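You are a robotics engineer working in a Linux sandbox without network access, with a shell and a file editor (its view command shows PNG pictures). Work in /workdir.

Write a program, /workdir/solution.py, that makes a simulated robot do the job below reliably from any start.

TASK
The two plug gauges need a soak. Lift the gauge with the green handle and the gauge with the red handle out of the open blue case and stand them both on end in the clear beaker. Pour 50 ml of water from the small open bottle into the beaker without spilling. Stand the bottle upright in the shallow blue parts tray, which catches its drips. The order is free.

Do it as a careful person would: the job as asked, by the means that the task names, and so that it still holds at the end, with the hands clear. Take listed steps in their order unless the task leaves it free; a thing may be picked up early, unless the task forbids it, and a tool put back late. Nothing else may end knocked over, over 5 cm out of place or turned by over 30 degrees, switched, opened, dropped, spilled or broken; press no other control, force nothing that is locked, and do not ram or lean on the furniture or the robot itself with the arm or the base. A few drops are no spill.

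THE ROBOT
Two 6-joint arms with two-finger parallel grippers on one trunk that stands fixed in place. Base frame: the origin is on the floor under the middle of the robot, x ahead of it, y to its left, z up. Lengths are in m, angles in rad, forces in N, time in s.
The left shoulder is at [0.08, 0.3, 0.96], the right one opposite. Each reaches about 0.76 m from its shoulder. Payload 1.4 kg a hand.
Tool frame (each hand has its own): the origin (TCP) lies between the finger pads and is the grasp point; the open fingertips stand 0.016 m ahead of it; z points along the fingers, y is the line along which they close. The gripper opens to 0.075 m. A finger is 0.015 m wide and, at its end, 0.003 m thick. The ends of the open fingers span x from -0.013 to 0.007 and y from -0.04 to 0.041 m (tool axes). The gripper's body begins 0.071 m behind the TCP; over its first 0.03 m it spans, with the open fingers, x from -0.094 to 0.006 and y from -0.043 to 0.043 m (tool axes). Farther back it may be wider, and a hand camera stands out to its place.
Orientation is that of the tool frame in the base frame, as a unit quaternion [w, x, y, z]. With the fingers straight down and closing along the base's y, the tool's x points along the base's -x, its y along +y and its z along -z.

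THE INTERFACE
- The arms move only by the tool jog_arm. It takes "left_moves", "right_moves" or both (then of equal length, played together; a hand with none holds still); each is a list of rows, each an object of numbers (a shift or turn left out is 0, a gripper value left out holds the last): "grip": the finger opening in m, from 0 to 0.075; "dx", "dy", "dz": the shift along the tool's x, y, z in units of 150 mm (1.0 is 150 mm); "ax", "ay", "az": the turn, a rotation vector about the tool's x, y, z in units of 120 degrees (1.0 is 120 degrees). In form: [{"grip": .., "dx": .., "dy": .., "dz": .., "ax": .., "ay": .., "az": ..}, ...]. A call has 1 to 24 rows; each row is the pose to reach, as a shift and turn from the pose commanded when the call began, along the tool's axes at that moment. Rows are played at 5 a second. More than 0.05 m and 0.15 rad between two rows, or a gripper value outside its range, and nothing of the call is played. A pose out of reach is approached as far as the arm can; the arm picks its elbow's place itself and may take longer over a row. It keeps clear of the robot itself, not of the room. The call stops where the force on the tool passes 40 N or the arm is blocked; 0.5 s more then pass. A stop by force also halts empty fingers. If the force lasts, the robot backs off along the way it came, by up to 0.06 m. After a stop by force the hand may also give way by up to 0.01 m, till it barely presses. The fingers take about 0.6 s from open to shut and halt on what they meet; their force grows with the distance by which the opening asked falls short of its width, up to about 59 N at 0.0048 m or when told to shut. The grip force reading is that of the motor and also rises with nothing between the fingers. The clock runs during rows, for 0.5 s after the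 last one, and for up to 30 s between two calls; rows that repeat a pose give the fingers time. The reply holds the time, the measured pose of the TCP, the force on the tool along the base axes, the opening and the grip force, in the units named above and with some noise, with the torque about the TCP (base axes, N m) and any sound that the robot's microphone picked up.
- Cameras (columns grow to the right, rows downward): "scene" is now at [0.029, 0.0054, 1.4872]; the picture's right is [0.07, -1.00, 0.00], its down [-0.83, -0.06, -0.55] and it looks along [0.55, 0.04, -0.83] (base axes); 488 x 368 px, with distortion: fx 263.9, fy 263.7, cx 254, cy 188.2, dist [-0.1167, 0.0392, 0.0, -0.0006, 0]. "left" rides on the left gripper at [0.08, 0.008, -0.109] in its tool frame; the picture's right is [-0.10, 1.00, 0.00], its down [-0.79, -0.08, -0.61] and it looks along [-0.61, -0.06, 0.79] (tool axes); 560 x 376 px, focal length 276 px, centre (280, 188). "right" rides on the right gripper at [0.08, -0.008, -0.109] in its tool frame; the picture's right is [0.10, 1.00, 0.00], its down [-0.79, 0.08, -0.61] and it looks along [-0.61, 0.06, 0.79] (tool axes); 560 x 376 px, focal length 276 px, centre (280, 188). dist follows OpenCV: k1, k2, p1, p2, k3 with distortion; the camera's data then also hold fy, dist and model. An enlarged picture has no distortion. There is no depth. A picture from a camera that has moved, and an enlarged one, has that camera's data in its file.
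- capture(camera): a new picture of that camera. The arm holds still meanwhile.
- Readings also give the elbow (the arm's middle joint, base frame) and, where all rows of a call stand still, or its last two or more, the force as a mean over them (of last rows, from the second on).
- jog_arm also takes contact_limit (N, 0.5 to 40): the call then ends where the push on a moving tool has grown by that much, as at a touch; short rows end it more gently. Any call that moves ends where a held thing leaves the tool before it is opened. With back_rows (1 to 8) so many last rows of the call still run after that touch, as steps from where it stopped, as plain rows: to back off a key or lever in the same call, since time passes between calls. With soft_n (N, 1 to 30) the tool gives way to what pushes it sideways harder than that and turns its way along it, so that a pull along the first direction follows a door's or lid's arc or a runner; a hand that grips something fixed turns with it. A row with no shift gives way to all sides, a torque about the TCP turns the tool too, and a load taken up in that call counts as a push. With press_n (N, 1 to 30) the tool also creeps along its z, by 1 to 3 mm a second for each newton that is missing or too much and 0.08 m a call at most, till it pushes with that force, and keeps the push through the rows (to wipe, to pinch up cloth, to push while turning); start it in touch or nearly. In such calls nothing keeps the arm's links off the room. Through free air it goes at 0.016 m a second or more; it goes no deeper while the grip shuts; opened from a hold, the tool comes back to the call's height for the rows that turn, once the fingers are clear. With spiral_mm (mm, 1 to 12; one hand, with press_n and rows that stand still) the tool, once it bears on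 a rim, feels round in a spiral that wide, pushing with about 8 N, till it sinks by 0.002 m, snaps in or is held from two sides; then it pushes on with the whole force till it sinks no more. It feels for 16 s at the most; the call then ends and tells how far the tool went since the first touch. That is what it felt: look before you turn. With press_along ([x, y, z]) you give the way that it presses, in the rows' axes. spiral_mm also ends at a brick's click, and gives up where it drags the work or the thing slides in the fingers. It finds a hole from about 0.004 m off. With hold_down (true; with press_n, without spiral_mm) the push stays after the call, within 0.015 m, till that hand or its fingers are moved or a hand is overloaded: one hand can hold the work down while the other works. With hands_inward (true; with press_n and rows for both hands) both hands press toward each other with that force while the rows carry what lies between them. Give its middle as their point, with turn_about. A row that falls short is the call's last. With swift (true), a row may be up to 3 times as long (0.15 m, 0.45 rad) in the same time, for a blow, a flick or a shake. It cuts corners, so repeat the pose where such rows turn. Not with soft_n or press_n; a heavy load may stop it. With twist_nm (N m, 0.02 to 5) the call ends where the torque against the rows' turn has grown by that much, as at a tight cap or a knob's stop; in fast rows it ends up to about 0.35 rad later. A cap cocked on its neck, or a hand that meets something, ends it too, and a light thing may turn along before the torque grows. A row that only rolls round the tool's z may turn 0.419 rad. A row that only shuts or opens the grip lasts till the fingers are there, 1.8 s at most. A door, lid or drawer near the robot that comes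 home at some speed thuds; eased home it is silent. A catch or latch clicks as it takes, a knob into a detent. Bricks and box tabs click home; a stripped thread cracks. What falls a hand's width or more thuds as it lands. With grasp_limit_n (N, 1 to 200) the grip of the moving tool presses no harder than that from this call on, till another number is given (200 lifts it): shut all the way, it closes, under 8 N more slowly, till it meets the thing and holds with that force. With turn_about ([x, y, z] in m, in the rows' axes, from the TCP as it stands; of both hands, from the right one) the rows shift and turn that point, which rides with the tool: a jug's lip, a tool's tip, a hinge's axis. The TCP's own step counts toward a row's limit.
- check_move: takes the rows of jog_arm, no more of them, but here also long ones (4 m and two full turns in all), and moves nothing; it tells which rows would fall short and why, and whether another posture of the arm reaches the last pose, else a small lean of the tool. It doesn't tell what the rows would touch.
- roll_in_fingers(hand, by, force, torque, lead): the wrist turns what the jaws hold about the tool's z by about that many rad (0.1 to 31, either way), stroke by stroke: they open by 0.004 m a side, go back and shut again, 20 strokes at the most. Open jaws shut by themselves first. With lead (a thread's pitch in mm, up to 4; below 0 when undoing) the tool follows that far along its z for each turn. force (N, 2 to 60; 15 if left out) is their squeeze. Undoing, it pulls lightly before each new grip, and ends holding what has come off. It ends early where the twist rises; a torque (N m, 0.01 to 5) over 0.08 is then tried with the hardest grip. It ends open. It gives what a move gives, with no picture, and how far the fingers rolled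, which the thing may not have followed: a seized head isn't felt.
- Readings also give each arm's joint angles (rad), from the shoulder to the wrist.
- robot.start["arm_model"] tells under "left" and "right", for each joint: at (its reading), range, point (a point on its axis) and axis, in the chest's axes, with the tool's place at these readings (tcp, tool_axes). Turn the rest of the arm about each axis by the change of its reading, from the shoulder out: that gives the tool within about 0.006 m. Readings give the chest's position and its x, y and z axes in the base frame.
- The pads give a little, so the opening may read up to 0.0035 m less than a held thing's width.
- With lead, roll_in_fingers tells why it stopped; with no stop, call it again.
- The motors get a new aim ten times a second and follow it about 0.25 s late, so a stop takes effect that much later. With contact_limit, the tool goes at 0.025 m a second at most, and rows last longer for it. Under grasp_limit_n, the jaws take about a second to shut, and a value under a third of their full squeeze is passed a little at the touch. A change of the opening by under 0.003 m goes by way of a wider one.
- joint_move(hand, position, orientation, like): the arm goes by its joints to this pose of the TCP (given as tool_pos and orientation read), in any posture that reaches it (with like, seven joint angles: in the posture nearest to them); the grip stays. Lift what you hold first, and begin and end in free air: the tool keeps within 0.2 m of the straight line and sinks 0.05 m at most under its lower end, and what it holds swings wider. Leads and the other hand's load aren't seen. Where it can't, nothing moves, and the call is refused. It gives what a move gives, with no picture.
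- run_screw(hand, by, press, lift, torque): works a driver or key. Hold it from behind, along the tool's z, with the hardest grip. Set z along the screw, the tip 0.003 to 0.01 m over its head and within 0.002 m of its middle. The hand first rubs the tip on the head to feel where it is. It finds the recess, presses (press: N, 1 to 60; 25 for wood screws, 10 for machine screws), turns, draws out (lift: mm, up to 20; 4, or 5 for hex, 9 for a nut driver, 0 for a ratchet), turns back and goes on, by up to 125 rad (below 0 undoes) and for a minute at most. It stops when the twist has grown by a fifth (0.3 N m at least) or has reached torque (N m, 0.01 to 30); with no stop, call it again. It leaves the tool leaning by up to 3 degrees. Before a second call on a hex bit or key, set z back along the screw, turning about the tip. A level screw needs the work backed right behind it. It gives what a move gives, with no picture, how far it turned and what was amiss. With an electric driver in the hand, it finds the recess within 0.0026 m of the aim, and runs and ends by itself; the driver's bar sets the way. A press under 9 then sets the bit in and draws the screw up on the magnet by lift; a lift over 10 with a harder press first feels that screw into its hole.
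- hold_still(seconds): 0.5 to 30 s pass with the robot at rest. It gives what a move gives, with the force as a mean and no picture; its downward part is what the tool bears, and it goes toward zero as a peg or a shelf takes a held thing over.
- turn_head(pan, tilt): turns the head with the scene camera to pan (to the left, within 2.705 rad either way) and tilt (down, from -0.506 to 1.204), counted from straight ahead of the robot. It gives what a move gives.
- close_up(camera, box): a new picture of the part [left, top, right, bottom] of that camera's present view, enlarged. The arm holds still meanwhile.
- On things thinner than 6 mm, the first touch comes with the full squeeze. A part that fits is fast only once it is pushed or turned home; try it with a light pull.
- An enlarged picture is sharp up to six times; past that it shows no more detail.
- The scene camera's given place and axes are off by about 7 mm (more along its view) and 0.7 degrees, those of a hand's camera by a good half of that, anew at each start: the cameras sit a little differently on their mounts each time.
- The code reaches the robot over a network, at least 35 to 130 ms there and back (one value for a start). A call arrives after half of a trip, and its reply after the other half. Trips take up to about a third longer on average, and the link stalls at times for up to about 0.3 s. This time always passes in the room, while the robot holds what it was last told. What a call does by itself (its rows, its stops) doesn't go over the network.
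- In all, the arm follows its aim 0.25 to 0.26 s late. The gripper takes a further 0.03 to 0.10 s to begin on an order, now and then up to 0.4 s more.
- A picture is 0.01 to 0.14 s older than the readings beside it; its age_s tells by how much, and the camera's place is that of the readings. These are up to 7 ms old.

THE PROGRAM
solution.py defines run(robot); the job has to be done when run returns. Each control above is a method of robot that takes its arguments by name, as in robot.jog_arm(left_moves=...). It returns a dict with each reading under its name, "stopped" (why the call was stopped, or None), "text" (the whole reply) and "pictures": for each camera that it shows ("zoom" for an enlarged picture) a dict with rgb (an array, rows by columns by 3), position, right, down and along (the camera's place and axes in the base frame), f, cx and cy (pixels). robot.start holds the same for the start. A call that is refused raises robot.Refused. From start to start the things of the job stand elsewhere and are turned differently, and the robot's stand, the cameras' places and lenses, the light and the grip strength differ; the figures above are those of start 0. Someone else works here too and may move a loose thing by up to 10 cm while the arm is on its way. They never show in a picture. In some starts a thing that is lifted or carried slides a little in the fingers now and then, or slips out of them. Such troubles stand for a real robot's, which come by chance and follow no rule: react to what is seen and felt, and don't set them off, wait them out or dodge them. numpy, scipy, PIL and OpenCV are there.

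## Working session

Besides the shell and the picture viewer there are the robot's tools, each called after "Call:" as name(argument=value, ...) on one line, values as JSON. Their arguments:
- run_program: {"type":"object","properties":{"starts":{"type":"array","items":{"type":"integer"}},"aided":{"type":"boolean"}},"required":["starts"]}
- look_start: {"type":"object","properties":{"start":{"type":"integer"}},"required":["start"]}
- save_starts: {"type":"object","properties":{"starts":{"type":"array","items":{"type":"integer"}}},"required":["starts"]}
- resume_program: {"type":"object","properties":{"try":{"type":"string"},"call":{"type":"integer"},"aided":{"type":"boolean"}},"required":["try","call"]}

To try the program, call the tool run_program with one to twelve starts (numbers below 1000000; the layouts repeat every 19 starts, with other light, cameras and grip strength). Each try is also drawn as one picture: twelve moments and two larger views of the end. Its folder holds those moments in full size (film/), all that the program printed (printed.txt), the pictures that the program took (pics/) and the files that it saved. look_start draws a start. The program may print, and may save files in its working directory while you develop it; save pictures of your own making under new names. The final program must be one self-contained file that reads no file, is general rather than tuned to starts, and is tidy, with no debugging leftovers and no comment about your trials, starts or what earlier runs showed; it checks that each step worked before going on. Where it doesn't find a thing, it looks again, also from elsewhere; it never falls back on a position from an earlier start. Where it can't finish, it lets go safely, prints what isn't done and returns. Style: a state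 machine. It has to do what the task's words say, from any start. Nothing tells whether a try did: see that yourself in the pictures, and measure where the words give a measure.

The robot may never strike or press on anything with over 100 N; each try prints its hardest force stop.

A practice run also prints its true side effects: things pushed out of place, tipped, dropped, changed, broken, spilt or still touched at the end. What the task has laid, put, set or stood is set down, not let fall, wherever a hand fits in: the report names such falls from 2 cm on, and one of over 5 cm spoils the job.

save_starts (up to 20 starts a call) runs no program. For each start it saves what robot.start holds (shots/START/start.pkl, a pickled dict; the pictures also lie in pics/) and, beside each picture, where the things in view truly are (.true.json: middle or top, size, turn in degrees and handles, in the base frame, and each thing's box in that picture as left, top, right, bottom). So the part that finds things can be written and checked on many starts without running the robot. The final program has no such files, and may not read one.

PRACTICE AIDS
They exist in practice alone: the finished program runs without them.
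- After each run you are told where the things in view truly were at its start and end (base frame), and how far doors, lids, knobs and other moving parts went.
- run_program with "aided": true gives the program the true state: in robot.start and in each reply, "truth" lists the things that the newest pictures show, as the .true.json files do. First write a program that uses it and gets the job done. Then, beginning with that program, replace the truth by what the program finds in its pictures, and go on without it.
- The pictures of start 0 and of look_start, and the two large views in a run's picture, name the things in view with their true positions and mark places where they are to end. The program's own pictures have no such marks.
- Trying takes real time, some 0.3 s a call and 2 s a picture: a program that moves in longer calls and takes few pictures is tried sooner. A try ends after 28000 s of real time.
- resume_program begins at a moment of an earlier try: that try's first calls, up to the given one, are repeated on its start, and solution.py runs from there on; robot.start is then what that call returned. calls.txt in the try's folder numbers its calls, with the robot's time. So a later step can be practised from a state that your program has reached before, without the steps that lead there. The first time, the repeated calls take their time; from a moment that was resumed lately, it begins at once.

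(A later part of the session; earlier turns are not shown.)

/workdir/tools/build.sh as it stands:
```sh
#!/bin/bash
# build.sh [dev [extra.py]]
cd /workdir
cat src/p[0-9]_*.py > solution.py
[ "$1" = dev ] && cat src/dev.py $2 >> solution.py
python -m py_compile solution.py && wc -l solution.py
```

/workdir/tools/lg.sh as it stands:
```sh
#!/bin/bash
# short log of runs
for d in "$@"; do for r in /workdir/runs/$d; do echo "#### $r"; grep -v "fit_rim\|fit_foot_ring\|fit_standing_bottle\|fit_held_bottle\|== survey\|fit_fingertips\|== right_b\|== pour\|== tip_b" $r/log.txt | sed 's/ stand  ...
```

View /workdir/view/a.png

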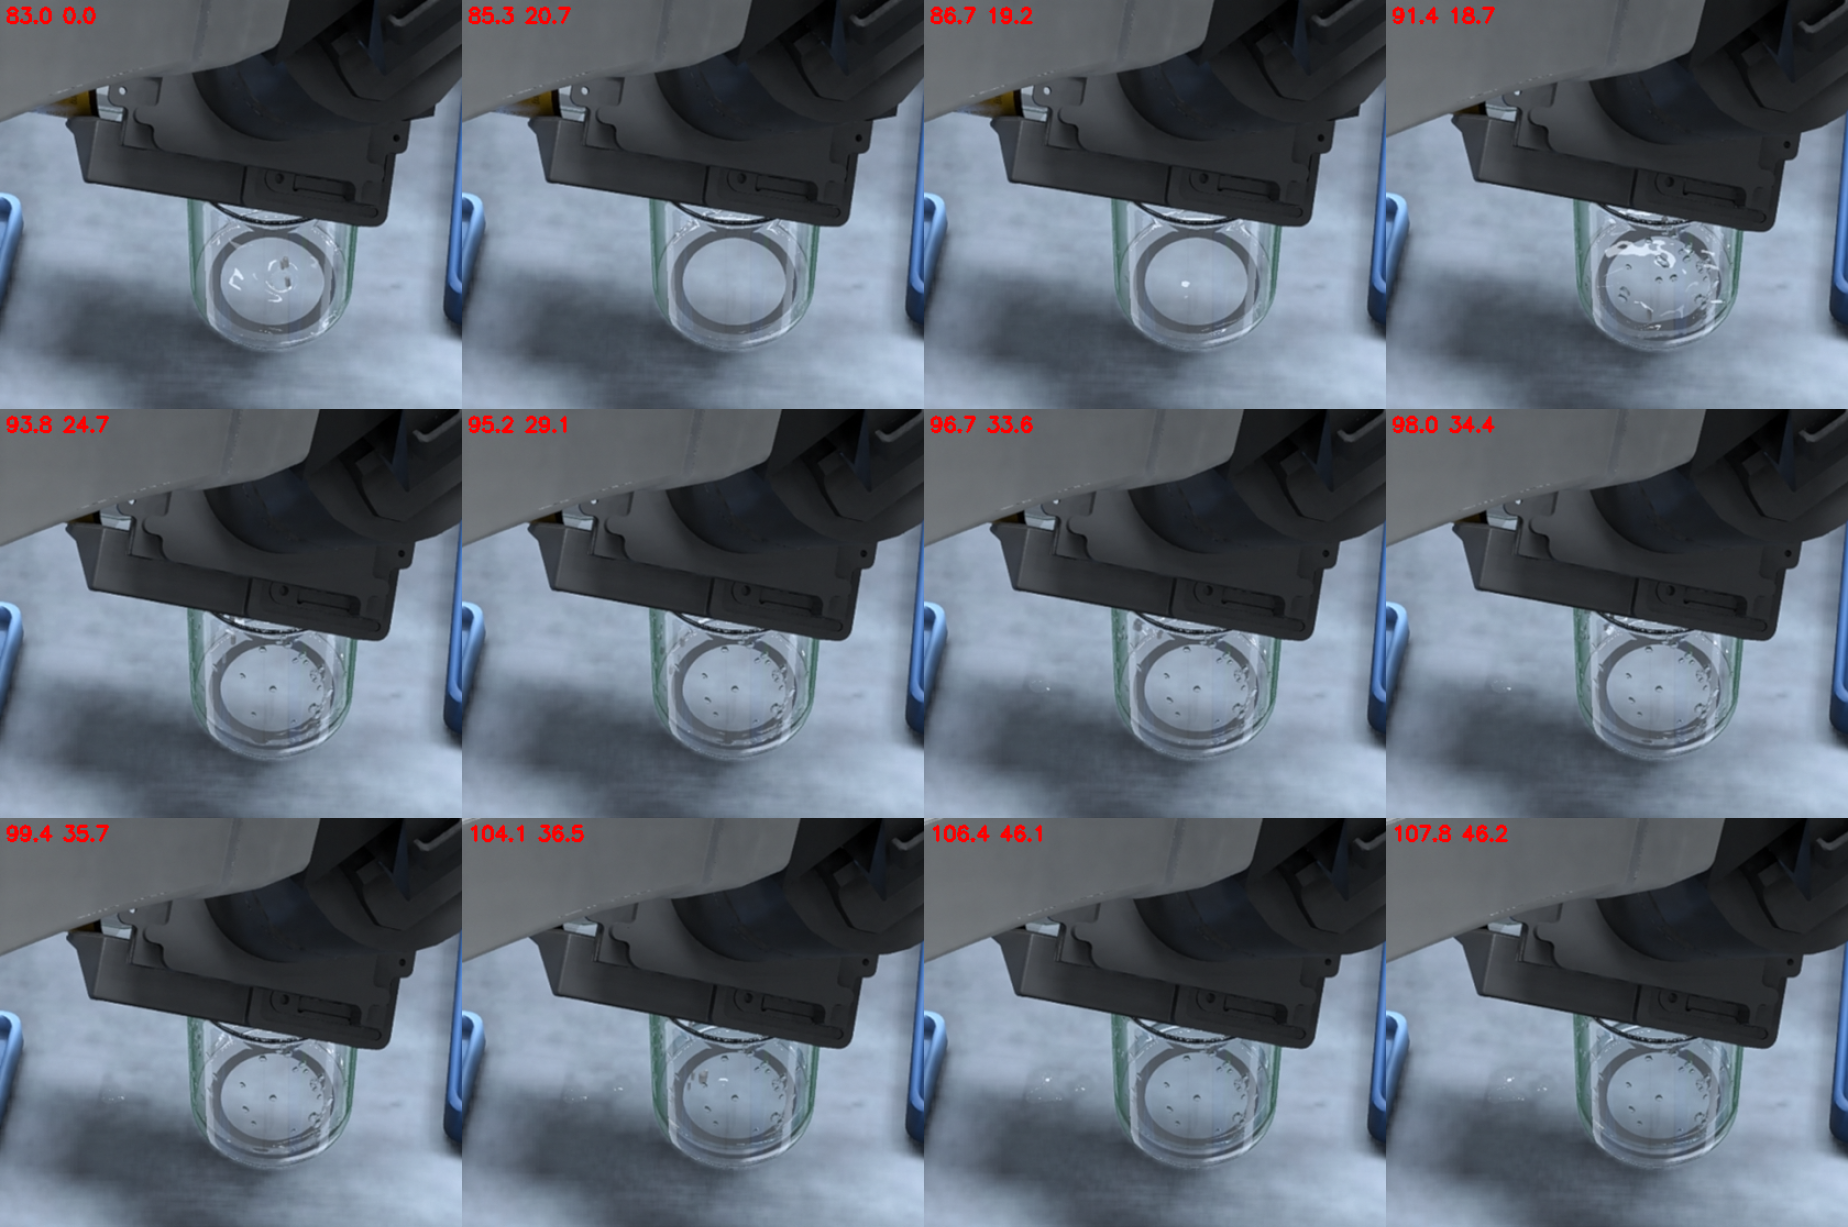

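```bash
cd /workdir && tools/build.sh dev
```

```text
1963 solution.py
```

Call:
run_program(starts=[7,13,24,25,27,30], aided=true)

```text
start 7: the program ran to its end; ended at 706 s after 538 calls; force stops 0; side effects: plug gauge red on the floor; plug gauge red was dropped, not set down; picture: runs/026_start7/film.png
truly, at the start (base frame, m): green plug gauge middle [0.541, -0.15, 0.89], turned 180.0 degrees; sample beaker middle [0.514, 0.028, 0.927], turned -173.0 degrees; red plug gauge middle [0.491, -0.15, 0.89], turned 180.0 degrees; small water bottle middle [0.608, 0.267, 0.95], turned -166.0 degrees; parts tray top [0.435, 0.218, 0.884], turned 84.0 degrees; blue parts tray middle [0.435, 0.218, 0.889], turned 84.0 degrees; water bottle cap middle [0.45, 0.45, 0.887], turned -180.0 degrees; gauge case catch middle [0.449, -0.128, 0.905], slid to 0.022 (shut 0.0, open 0.022); blue gauge case middle [0.519, -0.15, 0.894], turned -180.0 degrees; gauge case lid middle [0.606, -0.151, 0.971], turned to 105.0 degrees (shut 0.0, open 105.0); belt speed dial middle [0.545, 0.59, 0.946], turned to 0.0 degrees (shut -90.0, open 90.0)
truly, at the end (base frame, m): green plug gauge middle [0.512, 0.026, 0.917], turned 104.0 degrees; sample beaker middle [0.514, 0.028, 0.927], turned -173.0 degrees; small water bottle middle [0.436, 0.225, 0.954], turned 166.0 degrees; parts tray top [0.435, 0.218, 0.884], turned 84.0 degrees; water bottle cap middle [0.45, 0.45, 0.887], turned -180.0 degrees; belt emergency stop middle [0.455, 0.59, 0.961], slid to 0.0 (shut 0.0, open 0.008); belt speed dial middle [0.545, 0.59, 0.946], turned to 0.0 degrees (shut -90.0, open 90.0); blue parts tray middle [0.435, 0.218, 0.889], turned 84.0 degrees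; right lane switch middle [0.545, 0.685, 0.943], turned to 0.0 degrees (shut -45.0, open 45.0); gauge case catch middle [0.453, -0.125, 0.905], slid to 0.022 (shut 0.0, open 0.022)
truly, parts that move: gauge case catch slides from 0 (shut) to 22 (open) mm: 22 at the start, 22 to 22 on the way, 22 at the end; gauge case lid turns from 0 (shut) to 105 (open) degrees: 105 at the start, 105 to 105 on the way, 105 at the end; belt speed dial turns from -90 (shut) to 90 (open) degrees: 0 at the start, 0 to 0 on the way, 0 at the end; right lane switch turns from -45 (shut) to 45 (open) degrees: 0 at the start, 0 to 0 on the way, 0 at the end; belt emergency stop slides from 0 (shut) to 8 (open) mm: 0 at the start, 0 to 0 on the way, 0 at the end
Setback in 'stand the red gauge': the right arm stopped short: stopped in row 12 (right hand): the held thing left the tool; the commanded pose is now the measured one
Setback in 'stand the red gauge': the red gauge is not to be seen
Setback in 'stand the red gauge': the red gauge is not to be seen
Setback in 'stand the red gauge': the red gauge is not to be seen
Setback in 'stand the red gauge': the red gauge is not to be seen
Setback in 'stand the red gauge': the red gauge is not to be seen
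Setback in 'stand the green gauge': the right arm stopped short: stopped in row 22 (right hand): the held thing left the tool; the commanded pose is now the measured one
Setback in 'stand the green gauge': the right arm stopped short: stopped in row 13 (right hand): the held thing left the tool; the commanded pose is now the measured one
Setback in 'stand the green gauge': the right arm stopped short: stopped in row 3 (right hand): the held thing left the tool; the commanded pose is now the measured one
46 ml are in the beaker. Not done: stand the red gauge.

start 13: the program ran to its end; ended at 428 s after 330 calls; force stops 0; side effects: none; picture: runs/026_start13/film.png
truly, at the start (base frame, m): green plug gauge middle [0.541, -0.1, 0.89], turned 180.0 degrees; sample beaker middle [0.601, 0.108, 0.927], turned -99.0 degrees; red plug gauge middle [0.491, -0.1, 0.89], turned 180.0 degrees; small water bottle middle [0.605, 0.271, 0.95], turned -53.0 degrees; parts tray top [0.458, 0.126, 0.884], turned -163.0 degrees; blue parts tray middle [0.458, 0.126, 0.889], turned -163.0 degrees; water bottle cap middle [0.45, 0.5, 0.887], turned -180.0 degrees; gauge case catch middle [0.449, -0.078, 0.905], slid to 0.022 (shut 0.0, open 0.022); blue gauge case middle [0.519, -0.1, 0.894], turned -180.0 degrees; gauge case lid middle [0.606, -0.101, 0.971], turned to 105.0 degrees (shut 0.0, open 105.0); belt emergency stop middle [0.455, 0.64, 0.961], slid to 0.0 (shut 0.0, open 0.008); belt speed dial middle [0.545, 0.64, 0.946], turned to 0.0 degrees (shut -90.0, open 90.0)
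truly, at the end (base frame, m): green plug gauge middle [0.594, 0.099, 0.924], turned 111.0 degrees; sample beaker middle [0.602, 0.106, 0.927], turned -97.0 degrees; red plug gauge middle [0.611, 0.116, 0.924], turned 113.0 degrees; small water bottle middle [0.457, 0.138, 0.954], turned -112.0 degrees; parts tray top [0.46, 0.125, 0.884], turned -162.0 degrees; water bottle cap middle [0.45, 0.5, 0.887], turned -180.0 degrees; belt emergency stop middle [0.455, 0.64, 0.961], slid to 0.0 (shut 0.0, open 0.008); belt speed dial middle [0.545, 0.64, 0.946], turned to 0.0 degrees (shut -90.0, open 90.0); right lane switch middle [0.545, 0.735, 0.943], turned to 0.0 degrees (shut -45.0, open 45.0)
truly, parts that move: gauge case catch slides from 0 (shut) to 22 (open) mm: 22 at the start, 22 to 22 on the way, 22 at the end; gauge case lid turns from 0 (shut) to 105 (open) degrees: 105 at the start, 104.9 to 105 on the way, 104.9 at the end; belt emergency stop slides from 0 (shut) to 8 (open) mm: 0 at the start, 0 to 0 on the way, 0 at the end; belt speed dial turns from -90 (shut) to 90 (open) degrees: 0 at the start, 0 to 0 on the way, 0 at the end; right lane switch turns from -45 (shut) to 45 (open) degrees: 0 at the start, 0 to 0 on the way, 0 at the end
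49 ml are in the beaker. The job is done.

start 24: the program ran to its end; ended at 424 s after 331 calls; force stops 0; side effects: none; picture: runs/026_start24/film.png
truly, at the start (base frame, m): green plug gauge middle [0.541, -0.1, 0.89], turned 180.0 degrees; sample beaker middle [0.44, 0.096, 0.927], turned 95.0 degrees; red plug gauge middle [0.491, -0.1, 0.89], turned 180.0 degrees; small water bottle middle [0.547, 0.407, 0.95], turned 143.0 degrees; parts tray top [0.42, 0.238, 0.884], turned 0.0 degrees; blue parts tray middle [0.42, 0.238, 0.889], turned 0.0 degrees; water bottle cap middle [0.45, 0.5, 0.887], turned -180.0 degrees; gauge case catch middle [0.449, -0.078, 0.905], slid to 0.022 (shut 0.0, open 0.022); blue gauge case middle [0.519, -0.1, 0.894], turned -180.0 degrees; gauge case lid middle [0.606, -0.101, 0.971], turned to 105.0 degrees (shut 0.0, open 105.0); belt speed dial middle [0.545, 0.64, 0.946], turned to 0.0 degrees (shut -90.0, open 90.0)
truly, at the end (base frame, m): green plug gauge middle [0.437, 0.095, 0.924], turned 132.0 degrees; sample beaker middle [0.44, 0.096, 0.927], turned 95.0 degrees; red plug gauge middle [0.452, 0.107, 0.924], turned 107.0 degrees; small water bottle middle [0.427, 0.237, 0.954], turned 71.0 degrees; parts tray top [0.421, 0.237, 0.884], turned 0.0 degrees; water bottle cap middle [0.45, 0.5, 0.887], turned -180.0 degrees; belt emergency stop middle [0.455, 0.64, 0.961], slid to 0.0 (shut 0.0, open 0.008); blue parts tray middle [0.421, 0.237, 0.889], turned 0.0 degrees; belt speed dial middle [0.545, 0.64, 0.946], turned to 0.0 degrees (shut -90.0, open 90.0); right lane switch middle [0.545, 0.735, 0.943], turned to 0.0 degrees (shut -45.0, open 45.0)
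truly, parts that move: gauge case catch slides from 0 (shut) to 22 (open) mm: 22 at the start, 22 to 22 on the way, 22 at the end; gauge case lid turns from 0 (shut) to 105 (open) degrees: 105 at the start, 105 to 105 on the way, 105 at the end; belt speed dial turns from -90 (shut) to 90 (open) degrees: 0 at the start, 0 to 0 on the way, 0 at the end; right lane switch turns from -45 (shut) to 45 (open) degrees: 0 at the start, 0 to 0 on the way, 0 at the end; belt emergency stop slides from 0 (shut) to 8 (open) mm: 0 at the start, 0 to 0 on the way, 0 at the end
47 ml are in the beaker. The job is done.

start 25: the program ran to its end; ended at 450 s after 351 calls; force stops 0; side effects: none; picture: runs/026_start25/film.png
truly, at the start (base frame, m): green plug gauge middle [0.541, -0.15, 0.89], turned 180.0 degrees; sample beaker middle [0.464, -0.003, 0.927], turned 51.0 degrees; red plug gauge middle [0.491, -0.15, 0.89], turned 180.0 degrees; small water bottle middle [0.566, 0.224, 0.95], turned -175.0 degrees; parts tray top [0.423, 0.177, 0.884], turned 171.0 degrees; blue parts tray middle [0.423, 0.177, 0.889], turned 171.0 degrees; water bottle cap middle [0.45, 0.45, 0.887], turned -180.0 degrees; gauge case catch middle [0.449, -0.128, 0.905], slid to 0.022 (shut 0.0, open 0.022); blue gauge case middle [0.519, -0.15, 0.894], turned -180.0 degrees; gauge case lid middle [0.606, -0.151, 0.971], turned to 105.0 degrees (shut 0.0, open 105.0); belt speed dial middle [0.545, 0.59, 0.946], turned to 0.0 degrees (shut -90.0, open 90.0)
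truly, at the end (base frame, m): green plug gauge middle [0.458, -0.011, 0.924], turned 98.0 degrees; sample beaker middle [0.464, -0.003, 0.927], turned 51.0 degrees; red plug gauge middle [0.473, 0.01, 0.924], turned 99.0 degrees; small water bottle middle [0.427, 0.178, 0.954], turned 155.0 degrees; parts tray top [0.425, 0.175, 0.884], turned 171.0 degrees; belt emergency stop middle [0.455, 0.59, 0.961], slid to 0.0 (shut 0.0, open 0.008); water bottle cap middle [0.45, 0.45, 0.887], turned -180.0 degrees; belt speed dial middle [0.545, 0.59, 0.946], turned to 0.0 degrees (shut -90.0, open 90.0); blue parts tray middle [0.425, 0.175, 0.889], turned 171.0 degrees; right lane switch middle [0.545, 0.685, 0.943], turned to 0.0 degrees (shut -45.0, open 45.0)
truly, parts that move: gauge case catch slides from 0 (shut) to 22 (open) mm: 22 at the start, 22 to 22 on the way, 22 at the end; gauge case lid turns from 0 (shut) to 105 (open) degrees: 105 at the start, 105 to 105 on the way, 105 at the end; belt speed dial turns from -90 (shut) to 90 (open) degrees: 0 at the start, 0 to 0 on the way, 0 at the end; belt emergency stop slides from 0 (shut) to 8 (open) mm: 0 at the start, 0 to 0 on the way, 0 at the end; right lane switch turns from -45 (shut) to 45 (open) degrees: 0 at the start, 0 to 0 on the way, 0 at the end; left lane switch turns from -45 (shut) to 45 (open) degrees: 0 at the start, 0 to 0 on the way, 0 at the end
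Setback in 'pour': the bottle slipped in the fingers
53 ml are in the beaker. The job is done.

start 27: the program ran to its end; ended at 638 s after 533 calls; force stops 0; side effects: none; picture: runs/026_start27/film.png
truly, at the start (base frame, m): green plug gauge middle [0.541, -0.1, 0.89], turned 180.0 degrees; sample beaker middle [0.43, 0.063, 0.927], turned 146.0 degrees; red plug gauge middle [0.491, -0.1, 0.89], turned 180.0 degrees; small water bottle middle [0.537, 0.193, 0.95], turned 160.0 degrees; parts tray top [0.43, 0.24, 0.884], turned -90.0 degrees; blue parts tray middle [0.43, 0.24, 0.889], turned -90.0 degrees; water bottle cap middle [0.45, 0.5, 0.887], turned -180.0 degrees; gauge case catch middle [0.449, -0.078, 0.905], slid to 0.022 (shut 0.0, open 0.022); blue gauge case middle [0.519, -0.1, 0.894], turned -180.0 degrees; gauge case lid middle [0.606, -0.101, 0.971], turned to 105.0 degrees (shut 0.0, open 105.0); belt speed dial middle [0.545, 0.64, 0.946], turned to 0.0 degrees (shut -90.0, open 90.0)
truly, at the end (base frame, m): green plug gauge middle [0.433, 0.061, 0.924], turned -128.0 degrees; sample beaker middle [0.43, 0.063, 0.927], turned 146.0 degrees; red plug gauge middle [0.432, 0.079, 0.924], turned -103.0 degrees; small water bottle middle [0.429, 0.225, 0.954], turned 110.0 degrees; parts tray top [0.433, 0.238, 0.884], turned -90.0 degrees; water bottle cap middle [0.45, 0.5, 0.887], turned -180.0 degrees; belt emergency stop middle [0.455, 0.64, 0.961], slid to 0.0 (shut 0.0, open 0.008); blue parts tray middle [0.433, 0.238, 0.889], turned -90.0 degrees; belt speed dial middle [0.545, 0.64, 0.946], turned to 0.0 degrees (shut -90.0, open 90.0); right lane switch middle [0.545, 0.735, 0.943], turned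 to 0.0 degrees (shut -45.0, open 45.0)
truly, parts that move: gauge case catch slides from 0 (shut) to 22 (open) mm: 22 at the start, 22 to 22 on the way, 22 at the end; gauge case lid turns from 0 (shut) to 105 (open) degrees: 105 at the start, 105 to 105 on the way, 105 at the end; belt speed dial turns from -90 (shut) to 90 (open) degrees: 0 at the start, 0 to 0 on the way, 0 at the end; right lane switch turns from -45 (shut) to 45 (open) degrees: 0 at the start, 0 to 0 on the way, 0 at the end; belt emergency stop slides from 0 (shut) to 8 (open) mm: 0 at the start, 0 to 0 on the way, 0 at the end
Setback in 'stand the red gauge': the right arm stopped short: stopped in row 4 (right hand): the held thing left the tool; the commanded pose is now the measured one
Setback in 'stand the red gauge': the right arm stopped short: stopped in row 11 (right hand): the held thing left the tool; the commanded pose is now the measured one
Setback in 'stand the green gauge': the right arm stopped short: stopped in row 2 (right hand): the held thing left the tool; the commanded pose is now the measured one
Setback in 'stand the green gauge': the right arm stopped short: stopped in row 9 (right hand): the held thing left the tool; the commanded pose is now the measured one
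48 ml are in the beaker. The job is done.

start 30: the program ran to its end; ended at 395 s after 314 calls; force stops 0; side effects: none; picture: runs/026_start30/film.png
truly, at the start (base frame, m): green plug gauge middle [0.541, -0.15, 0.89], turned 180.0 degrees; sample beaker middle [0.531, -0.01, 0.927], turned -76.0 degrees; red plug gauge middle [0.491, -0.15, 0.89], turned 180.0 degrees; small water bottle middle [0.599, 0.299, 0.95], turned -119.0 degrees; parts tray top [0.428, 0.204, 0.884], turned -114.0 degrees; blue parts tray middle [0.428, 0.204, 0.889], turned -114.0 degrees; water bottle cap middle [0.45, 0.45, 0.887], turned -180.0 degrees; gauge case catch middle [0.449, -0.128, 0.905], slid to 0.022 (shut 0.0, open 0.022); blue gauge case middle [0.519, -0.15, 0.894], turned -180.0 degrees; belt emergency stop middle [0.455, 0.59, 0.961], slid to 0.0 (shut 0.0, open 0.008); gauge case lid middle [0.606, -0.151, 0.971], turned to 105.0 degrees (shut 0.0, open 105.0); belt speed dial middle [0.545, 0.59, 0.946], turned to 0.0 degrees (shut -90.0, open 90.0)
truly, at the end (base frame, m): green plug gauge middle [0.548, -0.03, 0.921], turned 111.0 degrees; sample beaker middle [0.533, -0.02, 0.927], turned -72.0 degrees; small water bottle middle [0.418, 0.217, 0.954], turned -173.0 degrees; parts tray top [0.43, 0.203, 0.884], turned -114.0 degrees; belt emergency stop middle [0.455, 0.59, 0.961], slid to 0.0 (shut 0.0, open 0.008); water bottle cap middle [0.45, 0.45, 0.887], turned -180.0 degrees; belt speed dial middle [0.545, 0.59, 0.946], turned to 0.0 degrees (shut -90.0, open 90.0); blue parts tray middle [0.43, 0.203, 0.889], turned -114.0 degrees; right lane switch middle [0.545, 0.685, 0.943], turned to 0.0 degrees (shut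 -45.0, open 45.0); gauge case catch middle [0.449, -0.128, 0.905], slid to 0.022 (shut 0.0, open 0.022)
truly, parts that move: gauge case catch slides from 0 (shut) to 22 (open) mm: 22 at the start, 22 to 22 on the way, 22 at the end; belt emergency stop slides from 0 (shut) to 8 (open) mm: 0 at the start, 0 to 0 on the way, 0 at the end; gauge case lid turns from 0 (shut) to 105 (open) degrees: 105 at the start, 105 to 105 on the way, 105 at the end; belt speed dial turns from -90 (shut) to 90 (open) degrees: 0 at the start, 0 to 0 on the way, 0 at the end; right lane switch turns from -45 (shut) to 45 (open) degrees: 0 at the start, 0 to 0 on the way, 0 at the end; left lane switch turns from -45 (shut) to 45 (open) degrees: 0 at the start, 0 to 0 on the way, 0 at the end
48 ml are in the beaker. The job is done.
```

```bash
cd /workdir; W=190 tools/lg.sh 026_start7 026_start27 | grep "####\|SETB\|fit_held_gauge\|squeeze\|plan_pick\|== lay\|== carry\|== stand_g\|== post\|SOUND" | grep -v "not to be seen"
```

```text
#### /workdir/runs/026_start7
[12 37s] squeeze left 0.0475 short [3.2 0.3 6.1]
[69 167s] plan_pick (0.02, -12, 0, -1) (np.float64(0.035), 0.029)
[72 197s] squeeze right 0.0136 short [ 3.5  2.4 10.3]
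[73 198s] fit_held_gauge [ 2.6 -0.   1.1] 0.3deg 0.84 end [41.9 -1.2 18.4] slant -12 est-true [-17.2  -1.4   5.8] lean 89 true tilt 29 z [0.912, 0.932] at [ -22.  -177.8]
[73 198s] == lay_gauge red
[73 203s] SETBACK the right arm stopped short: stopped in row 12 (right hand): the held thing left the tool; the commanded pose is now the measured one
[147 352s] plan_pick (0.005, -12, 8, -1) (np.float64(0.035), 0.029)
[150 383s] squeeze right 0.0137 short [-2.5  3.3  3.5]
[151 384s] fit_held_gauge [ 2.9 -0.   1. ] 0.6deg 0.68 end [26.9 -1.2 15.3] slant -12 est-true [-17.5  -1.9   6.5] lean 89 true tilt 31 z [0.907, 0.927] at [  27.  -176.8]
[151 384s] == lay_gauge green
[152 394s] fit_held_gauge [ 0.3  0.  -0.7] 0.1deg 0.72 end [26.7 -0.6 15.2] slant -12 est-true [-16.2  -0.9   1.5] lean 92 true tilt 16 z [1.005, 1.024] at [ -71.  -315.8]
[153 408s] plan_pick (-0.0245, 34, 0, 1) (np.float64(0.035), 0.029)
[154 427s] squeeze right 0.0139 short [2.3 0.9 8. ]
[155 428s] fit_held_gauge [ 0.1 -0.  -1.7] 2.3deg 0.93 end [-1.1 -0.6  8.8] slant 34 est-true [-17.5  -5.7   7.8] lean 91 true tilt 31 z [0.905, 0.925] at [ -69.  -313.8]
[155 428s] == post_watch green
[162 435s] == carry_gauge green
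[162 444s] SETBACK the right arm stopped short: stopped in row 22 (right hand): the held thing left the tool; the commanded pose is now the measured one
[168 454s] plan_pick (0.02, -12, 8, -1) (np.float64(0.035), 0.029)
[171 485s] squeeze right 0.0135 short [0.3 1.1 8.4]
[172 486s] fit_held_gauge [0.6 0.  1.3] 1.4deg 0.88 end [43.8 -2.  18.9] slant -12 est-true [-17.3  -2.6   6.4] lean 90 true tilt 156 z [0.913, 0.932] at [ -18.  -168.8]
[172 486s] == lay_gauge green
[173 495s] fit_held_gauge [ 1.5  0.  -0.7] 0.6deg 0.68 end [42.4 -0.9 18.6] slant -12 est-true [-15.3  -0.7   2.5] lean 95 true tilt 178 z [1.012, 1.03] at [ -68.  -315.8]
[174 510s] plan_pick (-0.0245, 34, 0, 1) (np.float64(0.035), 0.029)
[175 530s] squeeze right 0.0134 short [1.5 0.6 7.8]
[176 531s] fit_held_gauge [ 0.9 -0.  -2. ] 2.6deg 0.93 end [-0.4 -0.8  9.3] slant 34 est-true [-17.9  -6.2   8.3] lean 91 true tilt 149 z [0.905, 0.926] at [ -66.  -314.8]
[176 531s] == post_watch green
[183 538s] == carry_gauge green
[183 545s] SETBACK the right arm stopped short: stopped in row 13 (right hand): the held thing left the tool; the commanded pose is now the measured one
[189 554s] plan_pick (0.02, -12, 0, 1) (np.float64(0.035), 0.029)
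[191 579s] squeeze right 0.0138 short [-0.2  1.3  3.2]
[191 581s] SETBACK the right arm stopped short: stopped in row 3 (right hand): the held thing left the tool; the commanded pose is now the measured one
[197 587s] plan_pick (0.02, -12, 0, 1) (np.float64(0.035), 0.029)
[199 614s] squeeze right 0.0138 short [1.2 1.4 5.7]
[200 615s] fit_held_gauge [10.4 -0.  -0.1] 0.7deg 0.59 end [-40.3   0.2  16.8] slant -12 est-true [-17.9  -4.3   3.4] lean 90 true tilt 29 z [0.911, 0.931] at [   6.  -286.8]
[200 615s] == lay_gauge green
[201 622s] fit_held_gauge [ 0.8 -0.  -0.5] 0.8deg 0.72 end [-39.5  -0.6  16.6] slant -12 est-true [-15.6  -0.9   4.4] lean 92 true tilt 20 z [1.005, 1.025] at [ -71.  -318.8]
[202 634s] plan_pick (-0.0245, 34, 0, 1) (np.float64(0.035), 0.029)
[203 647s] squeeze right 0.0138 short [ 4.2 -1.2  8.1]
[204 649s] fit_held_gauge [ 1.4  0.  -1.9] 2.3deg 0.96 end [ 0.  -0.8  9.6] slant 34 est-true [-17.9  -5.2   7.4] lean 90 true tilt 29 z [0.904, 0.924] at [ -66.  -321.8]
[204 649s] == post_watch green
[211 655s] == carry_gauge green
[212 666s] fit_held_gauge [-1.7  0.   2.1] 0.2deg 0.68 end [-1.3  1.3  8.7] slant 34 est-true [-20.4  -2.6   9.2] lean 11 true tilt 98 z [0.989, 1.071] at [24.   5.2]
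[216 671s] fit_held_gauge [-0.2 -0.  -1.5] 0.1deg 0.57 end [-1.5 -0.2  8.5] slant 34 est-true [ 3.6 -0.8 -0.8] lean 1 true tilt 87 z [0.999, 1.08] at [ 8.  11.2]
[219 671s] == stand_gauge green
#### /workdir/runs/026_start27
[12 36s] squeeze left 0.0475 short [ 0.8 -2.9  1.5]
[67 154s] plan_pick (0.02, -12, 0, -1) (np.float64(0.035), 0.023)
[69 178s] squeeze right 0.0136 short [-1.1  0.2  7.5]
[70 180s] fit_held_gauge [1.5 0.  0.2] 0.8deg 0.85 end [42.9 -0.6 18.6] slant -12 est-true [ 7.2 -2.1  2.9] lean 90 true tilt 30 z [0.912, 0.933] at [  61.7 -165.1]
[70 180s] == lay_gauge red
[71 189s] fit_held_gauge [-1.3 -0.   0.1] 0.2deg 0.84 end [44.2 -0.8 18.9] slant -12 est-true [11.4 -5.6 -2.1] lean 90 true tilt 17 z [1.013, 1.032] at [   9.7 -318.1]
[72 202s] plan_pick (-0.0245, 34, -8, 1) (np.float64(0.035), 0.029)
[74 224s] squeeze right 0.0135 short [ 0.2  1.7 11.7]
[74 226s] SETBACK the right arm stopped short: stopped in row 4 (right hand): the held thing left the tool; the commanded pose is now the measured one
[81 232s] plan_pick (-0.0245, 34, 0, 1) (np.float64(0.035), 0.029)
[84 254s] squeeze right 0.0137 short [ 0.2 -0.1  5.1]
[85 255s] fit_held_gauge [0. 0. 0.] 0.6deg 0.71 end [-1.1  0.3  8.8] slant 34 est-true [ 8.  -0.5  7.4] lean 91 true tilt 30 z [0.904, 0.924] at [   8.7 -324.1]
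[85 255s] == post_watch red
[92 261s] == carry_gauge red
[92 266s] SETBACK the right arm stopped short: stopped in row 11 (right hand): the held thing left the tool; the commanded pose is now the measured one
[99 275s] plan_pick (0.005, 0, 0, 1) (np.float64(0.035), 0.029)
[101 299s] squeeze right 0.0136 short [-1.8 -1.4  5.7]
[102 300s] fit_held_gauge [ 0.   0.  -0.3] 0.6deg 0.69 end [-35.   -0.6   9. ] slant -0 est-true [5.7 1.  1.1] lean 90 true tilt 90 z [0.911, 0.925] at [  19.7 -358.1]
[102 300s] == lay_gauge red
[103 305s] fit_held_gauge [ 0.3 -0.   0.9] 0.3deg 0.81 end [-34.7   0.4   9. ] slant -0 est-true [ 9.6  2.3 -0.9] lean 95 true tilt 110 z [1.008, 1.035] at [  96.7 -327.1]
[104 319s] plan_pick (-0.0245, 34, 0, 1) (np.float64(0.035), 0.029)
[105 336s] squeeze right 0.0139 short [ 0.   1.5 15.8]
[106 338s] fit_held_gauge [-1.2  0.  -0.2] 0.2deg 0.88 end [-2.1 -0.1  8.2] slant 34 est-true [7.8 0.6 7.1] lean 91 true tilt 91 z [0.913, 0.928] at [  98.7 -329.1]
[106 338s] == post_watch red
[113 343s] == carry_gauge red
[114 354s] fit_held_gauge [-1.6 -0.  -0.6] 1.0deg 0.78 end [-3.4 -0.2  7.3] slant 34 est-true [12.5 -8.7  2. ] lean 1 true tilt 91 z [1.012, 1.092] at [-11.3  22.9]
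[118 359s] fit_held_gauge [ 0.8 -0.  -0.1] 0.2deg 0.89 end [-2.8 -0.5  7.7] slant 34 est-true [-2.4 -2.2  1.4] lean 1 true tilt 93 z [0.998, 1.079] at [ 5.7 18.9]
[121 359s] == stand_gauge red
[130 388s] plan_pick (0.02, 0, 8, -1) (np.float64(0.035), 0.029)
[133 422s] squeeze right 0.0134 short [-2.5 -1.2  4.2]
[134 423s] fit_held_gauge [-3.4  0.   0.3] 0.0deg 0.71 end [47.4 -0.3  9.1] slant 0 est-true [ 8.1 -5.9  1.1] lean 91 true tilt 29 z [0.909, 0.93] at [ 107.7 -165.1]
[134 423s] == lay_gauge green
[135 433s] fit_held_gauge [-2.1  0.   0.5] 0.1deg 0.42 end [49.5 -0.8  9.1] slant 0 est-true [12.6 -4.6 -0.2] lean 90 true tilt 10 z [1.009, 1.029] at [   6.7 -322.1]
[136 445s] plan_pick (-0.0245, 34, -8, 1) (np.float64(0.035), 0.029)
[137 464s] squeeze right 0.0134 short [ 1.9 -0.6  6.3]
[138 465s] fit_held_gauge [ 1.4 -0.  -0.2] 0.5deg 0.80 end [-0.   0.   9.6] slant 34 est-true [7.1 0.4 7.7] lean 90 true tilt 33 z [0.905, 0.925] at [   7.7 -322.1]
[138 465s] == post_watch green
[145 470s] == carry_gauge green
[145 474s] SETBACK the right arm stopped short: stopped in row 2 (right hand): the held thing left the tool; the commanded pose is now the measured one
[151 484s] plan_pick (0.005, 0, 0, 1) (np.float64(0.035), 0.029)
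[154 516s] squeeze right 0.0136 short [-1.  -1.3  8.7]
[155 517s] fit_held_gauge [ 3.5 -0.  -0.2] 0.6deg 0.65 end [-31.5   0.1   9. ] slant 0 est-true [ 7.5 -4.2  0.5] lean 89 true tilt 150 z [0.914, 0.934] at [  46.7 -310.1]
[155 517s] == lay_gauge green
[155 521s] SETBACK the right arm stopped short: stopped in row 9 (right hand): the held thing left the tool; the commanded pose is now the measured one
[161 526s] plan_pick (0.005, 0, 0, 1) (np.float64(0.035), 0.029)
[164 556s] squeeze right 0.0136 short [-4.7 -1.9 11.7]
[165 558s] fit_held_gauge [3.3 0.  0.1] 0.9deg 0.62 end [-31.7   0.5   9. ] slant 0 est-true [ 7.8 -2.8  1.1] lean 90 true tilt 90 z [0.917, 0.93] at [  57.7 -292.1]
[165 558s] == lay_gauge green
[166 561s] fit_held_gauge [ 2.8 -0.   0.3] 0.0deg 0.65 end [-28.9   0.8   9. ] slant 0 est-true [ 8.8  0.3 -0.3] lean 89 true tilt 100 z [1.014, 1.03] at [ -10.3 -322.1]
[167 574s] plan_pick (-0.0245, 34, -8, 1) (np.float64(0.035), 0.029)
[168 587s] squeeze right 0.0133 short [-0.1  1.6  9. ]
[169 588s] fit_held_gauge [-0.2 -0.  -0.2] 0.9deg 0.71 end [-1.3  0.2  8.8] slant 34 est-true [ 6.8 -0.8  8.5] lean 91 true tilt 89 z [0.907, 0.921] at [  -9.3 -327.1]
[169 588s] == post_watch green
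[176 595s] == carry_gauge green
[177 605s] fit_held_gauge [-1.5 -0.  -1. ] 0.9deg 0.88 end [-2.6 -1.2  7.9] slant 34 est-true [-6.4  1.3  1.2] lean 2 true tilt 93 z [0.998, 1.079] at [ 1.7 -3.1]
[180 605s] == stand_gauge green
```

View /workdir/runs/026_start7/film.png

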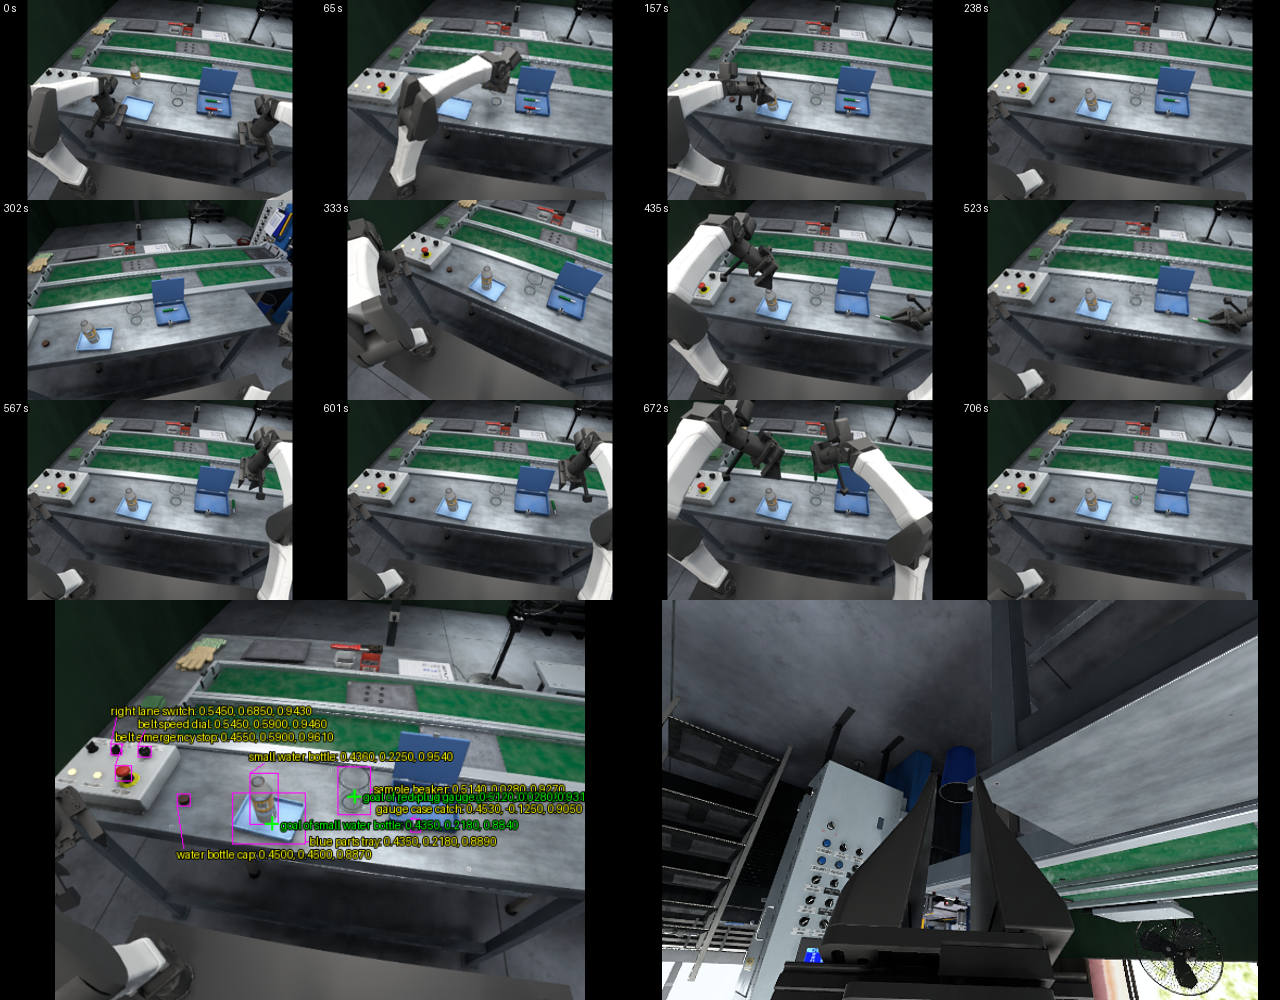

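```bash
cd /workdir; ls; wc -l src/*.py; ls runs | tail -12
```

```text
__pycache__
pics
runs
shots
solution.py
src
start0
tools
view
   165 src/base0.py
   100 src/dev.py
   411 src/p1_core.py
   197 src/p2_view.py
   312 src/p3_find.py
   346 src/p4_plan.py
   597 src/p5_job.py
    12 src/x_aim.py
    27 src/x_fric.py
     2 src/x_gauges.py
    11 src/x_rim.py
    15 src/x_side.py
    12 src/x_survey.py
    15 src/x_watch.py
  2222 total
024_start4
024_start7
025_start13
025_start2
025_start3
025_start7
026_start13
026_start24
026_start25
026_start27
026_start30
026_start7
```

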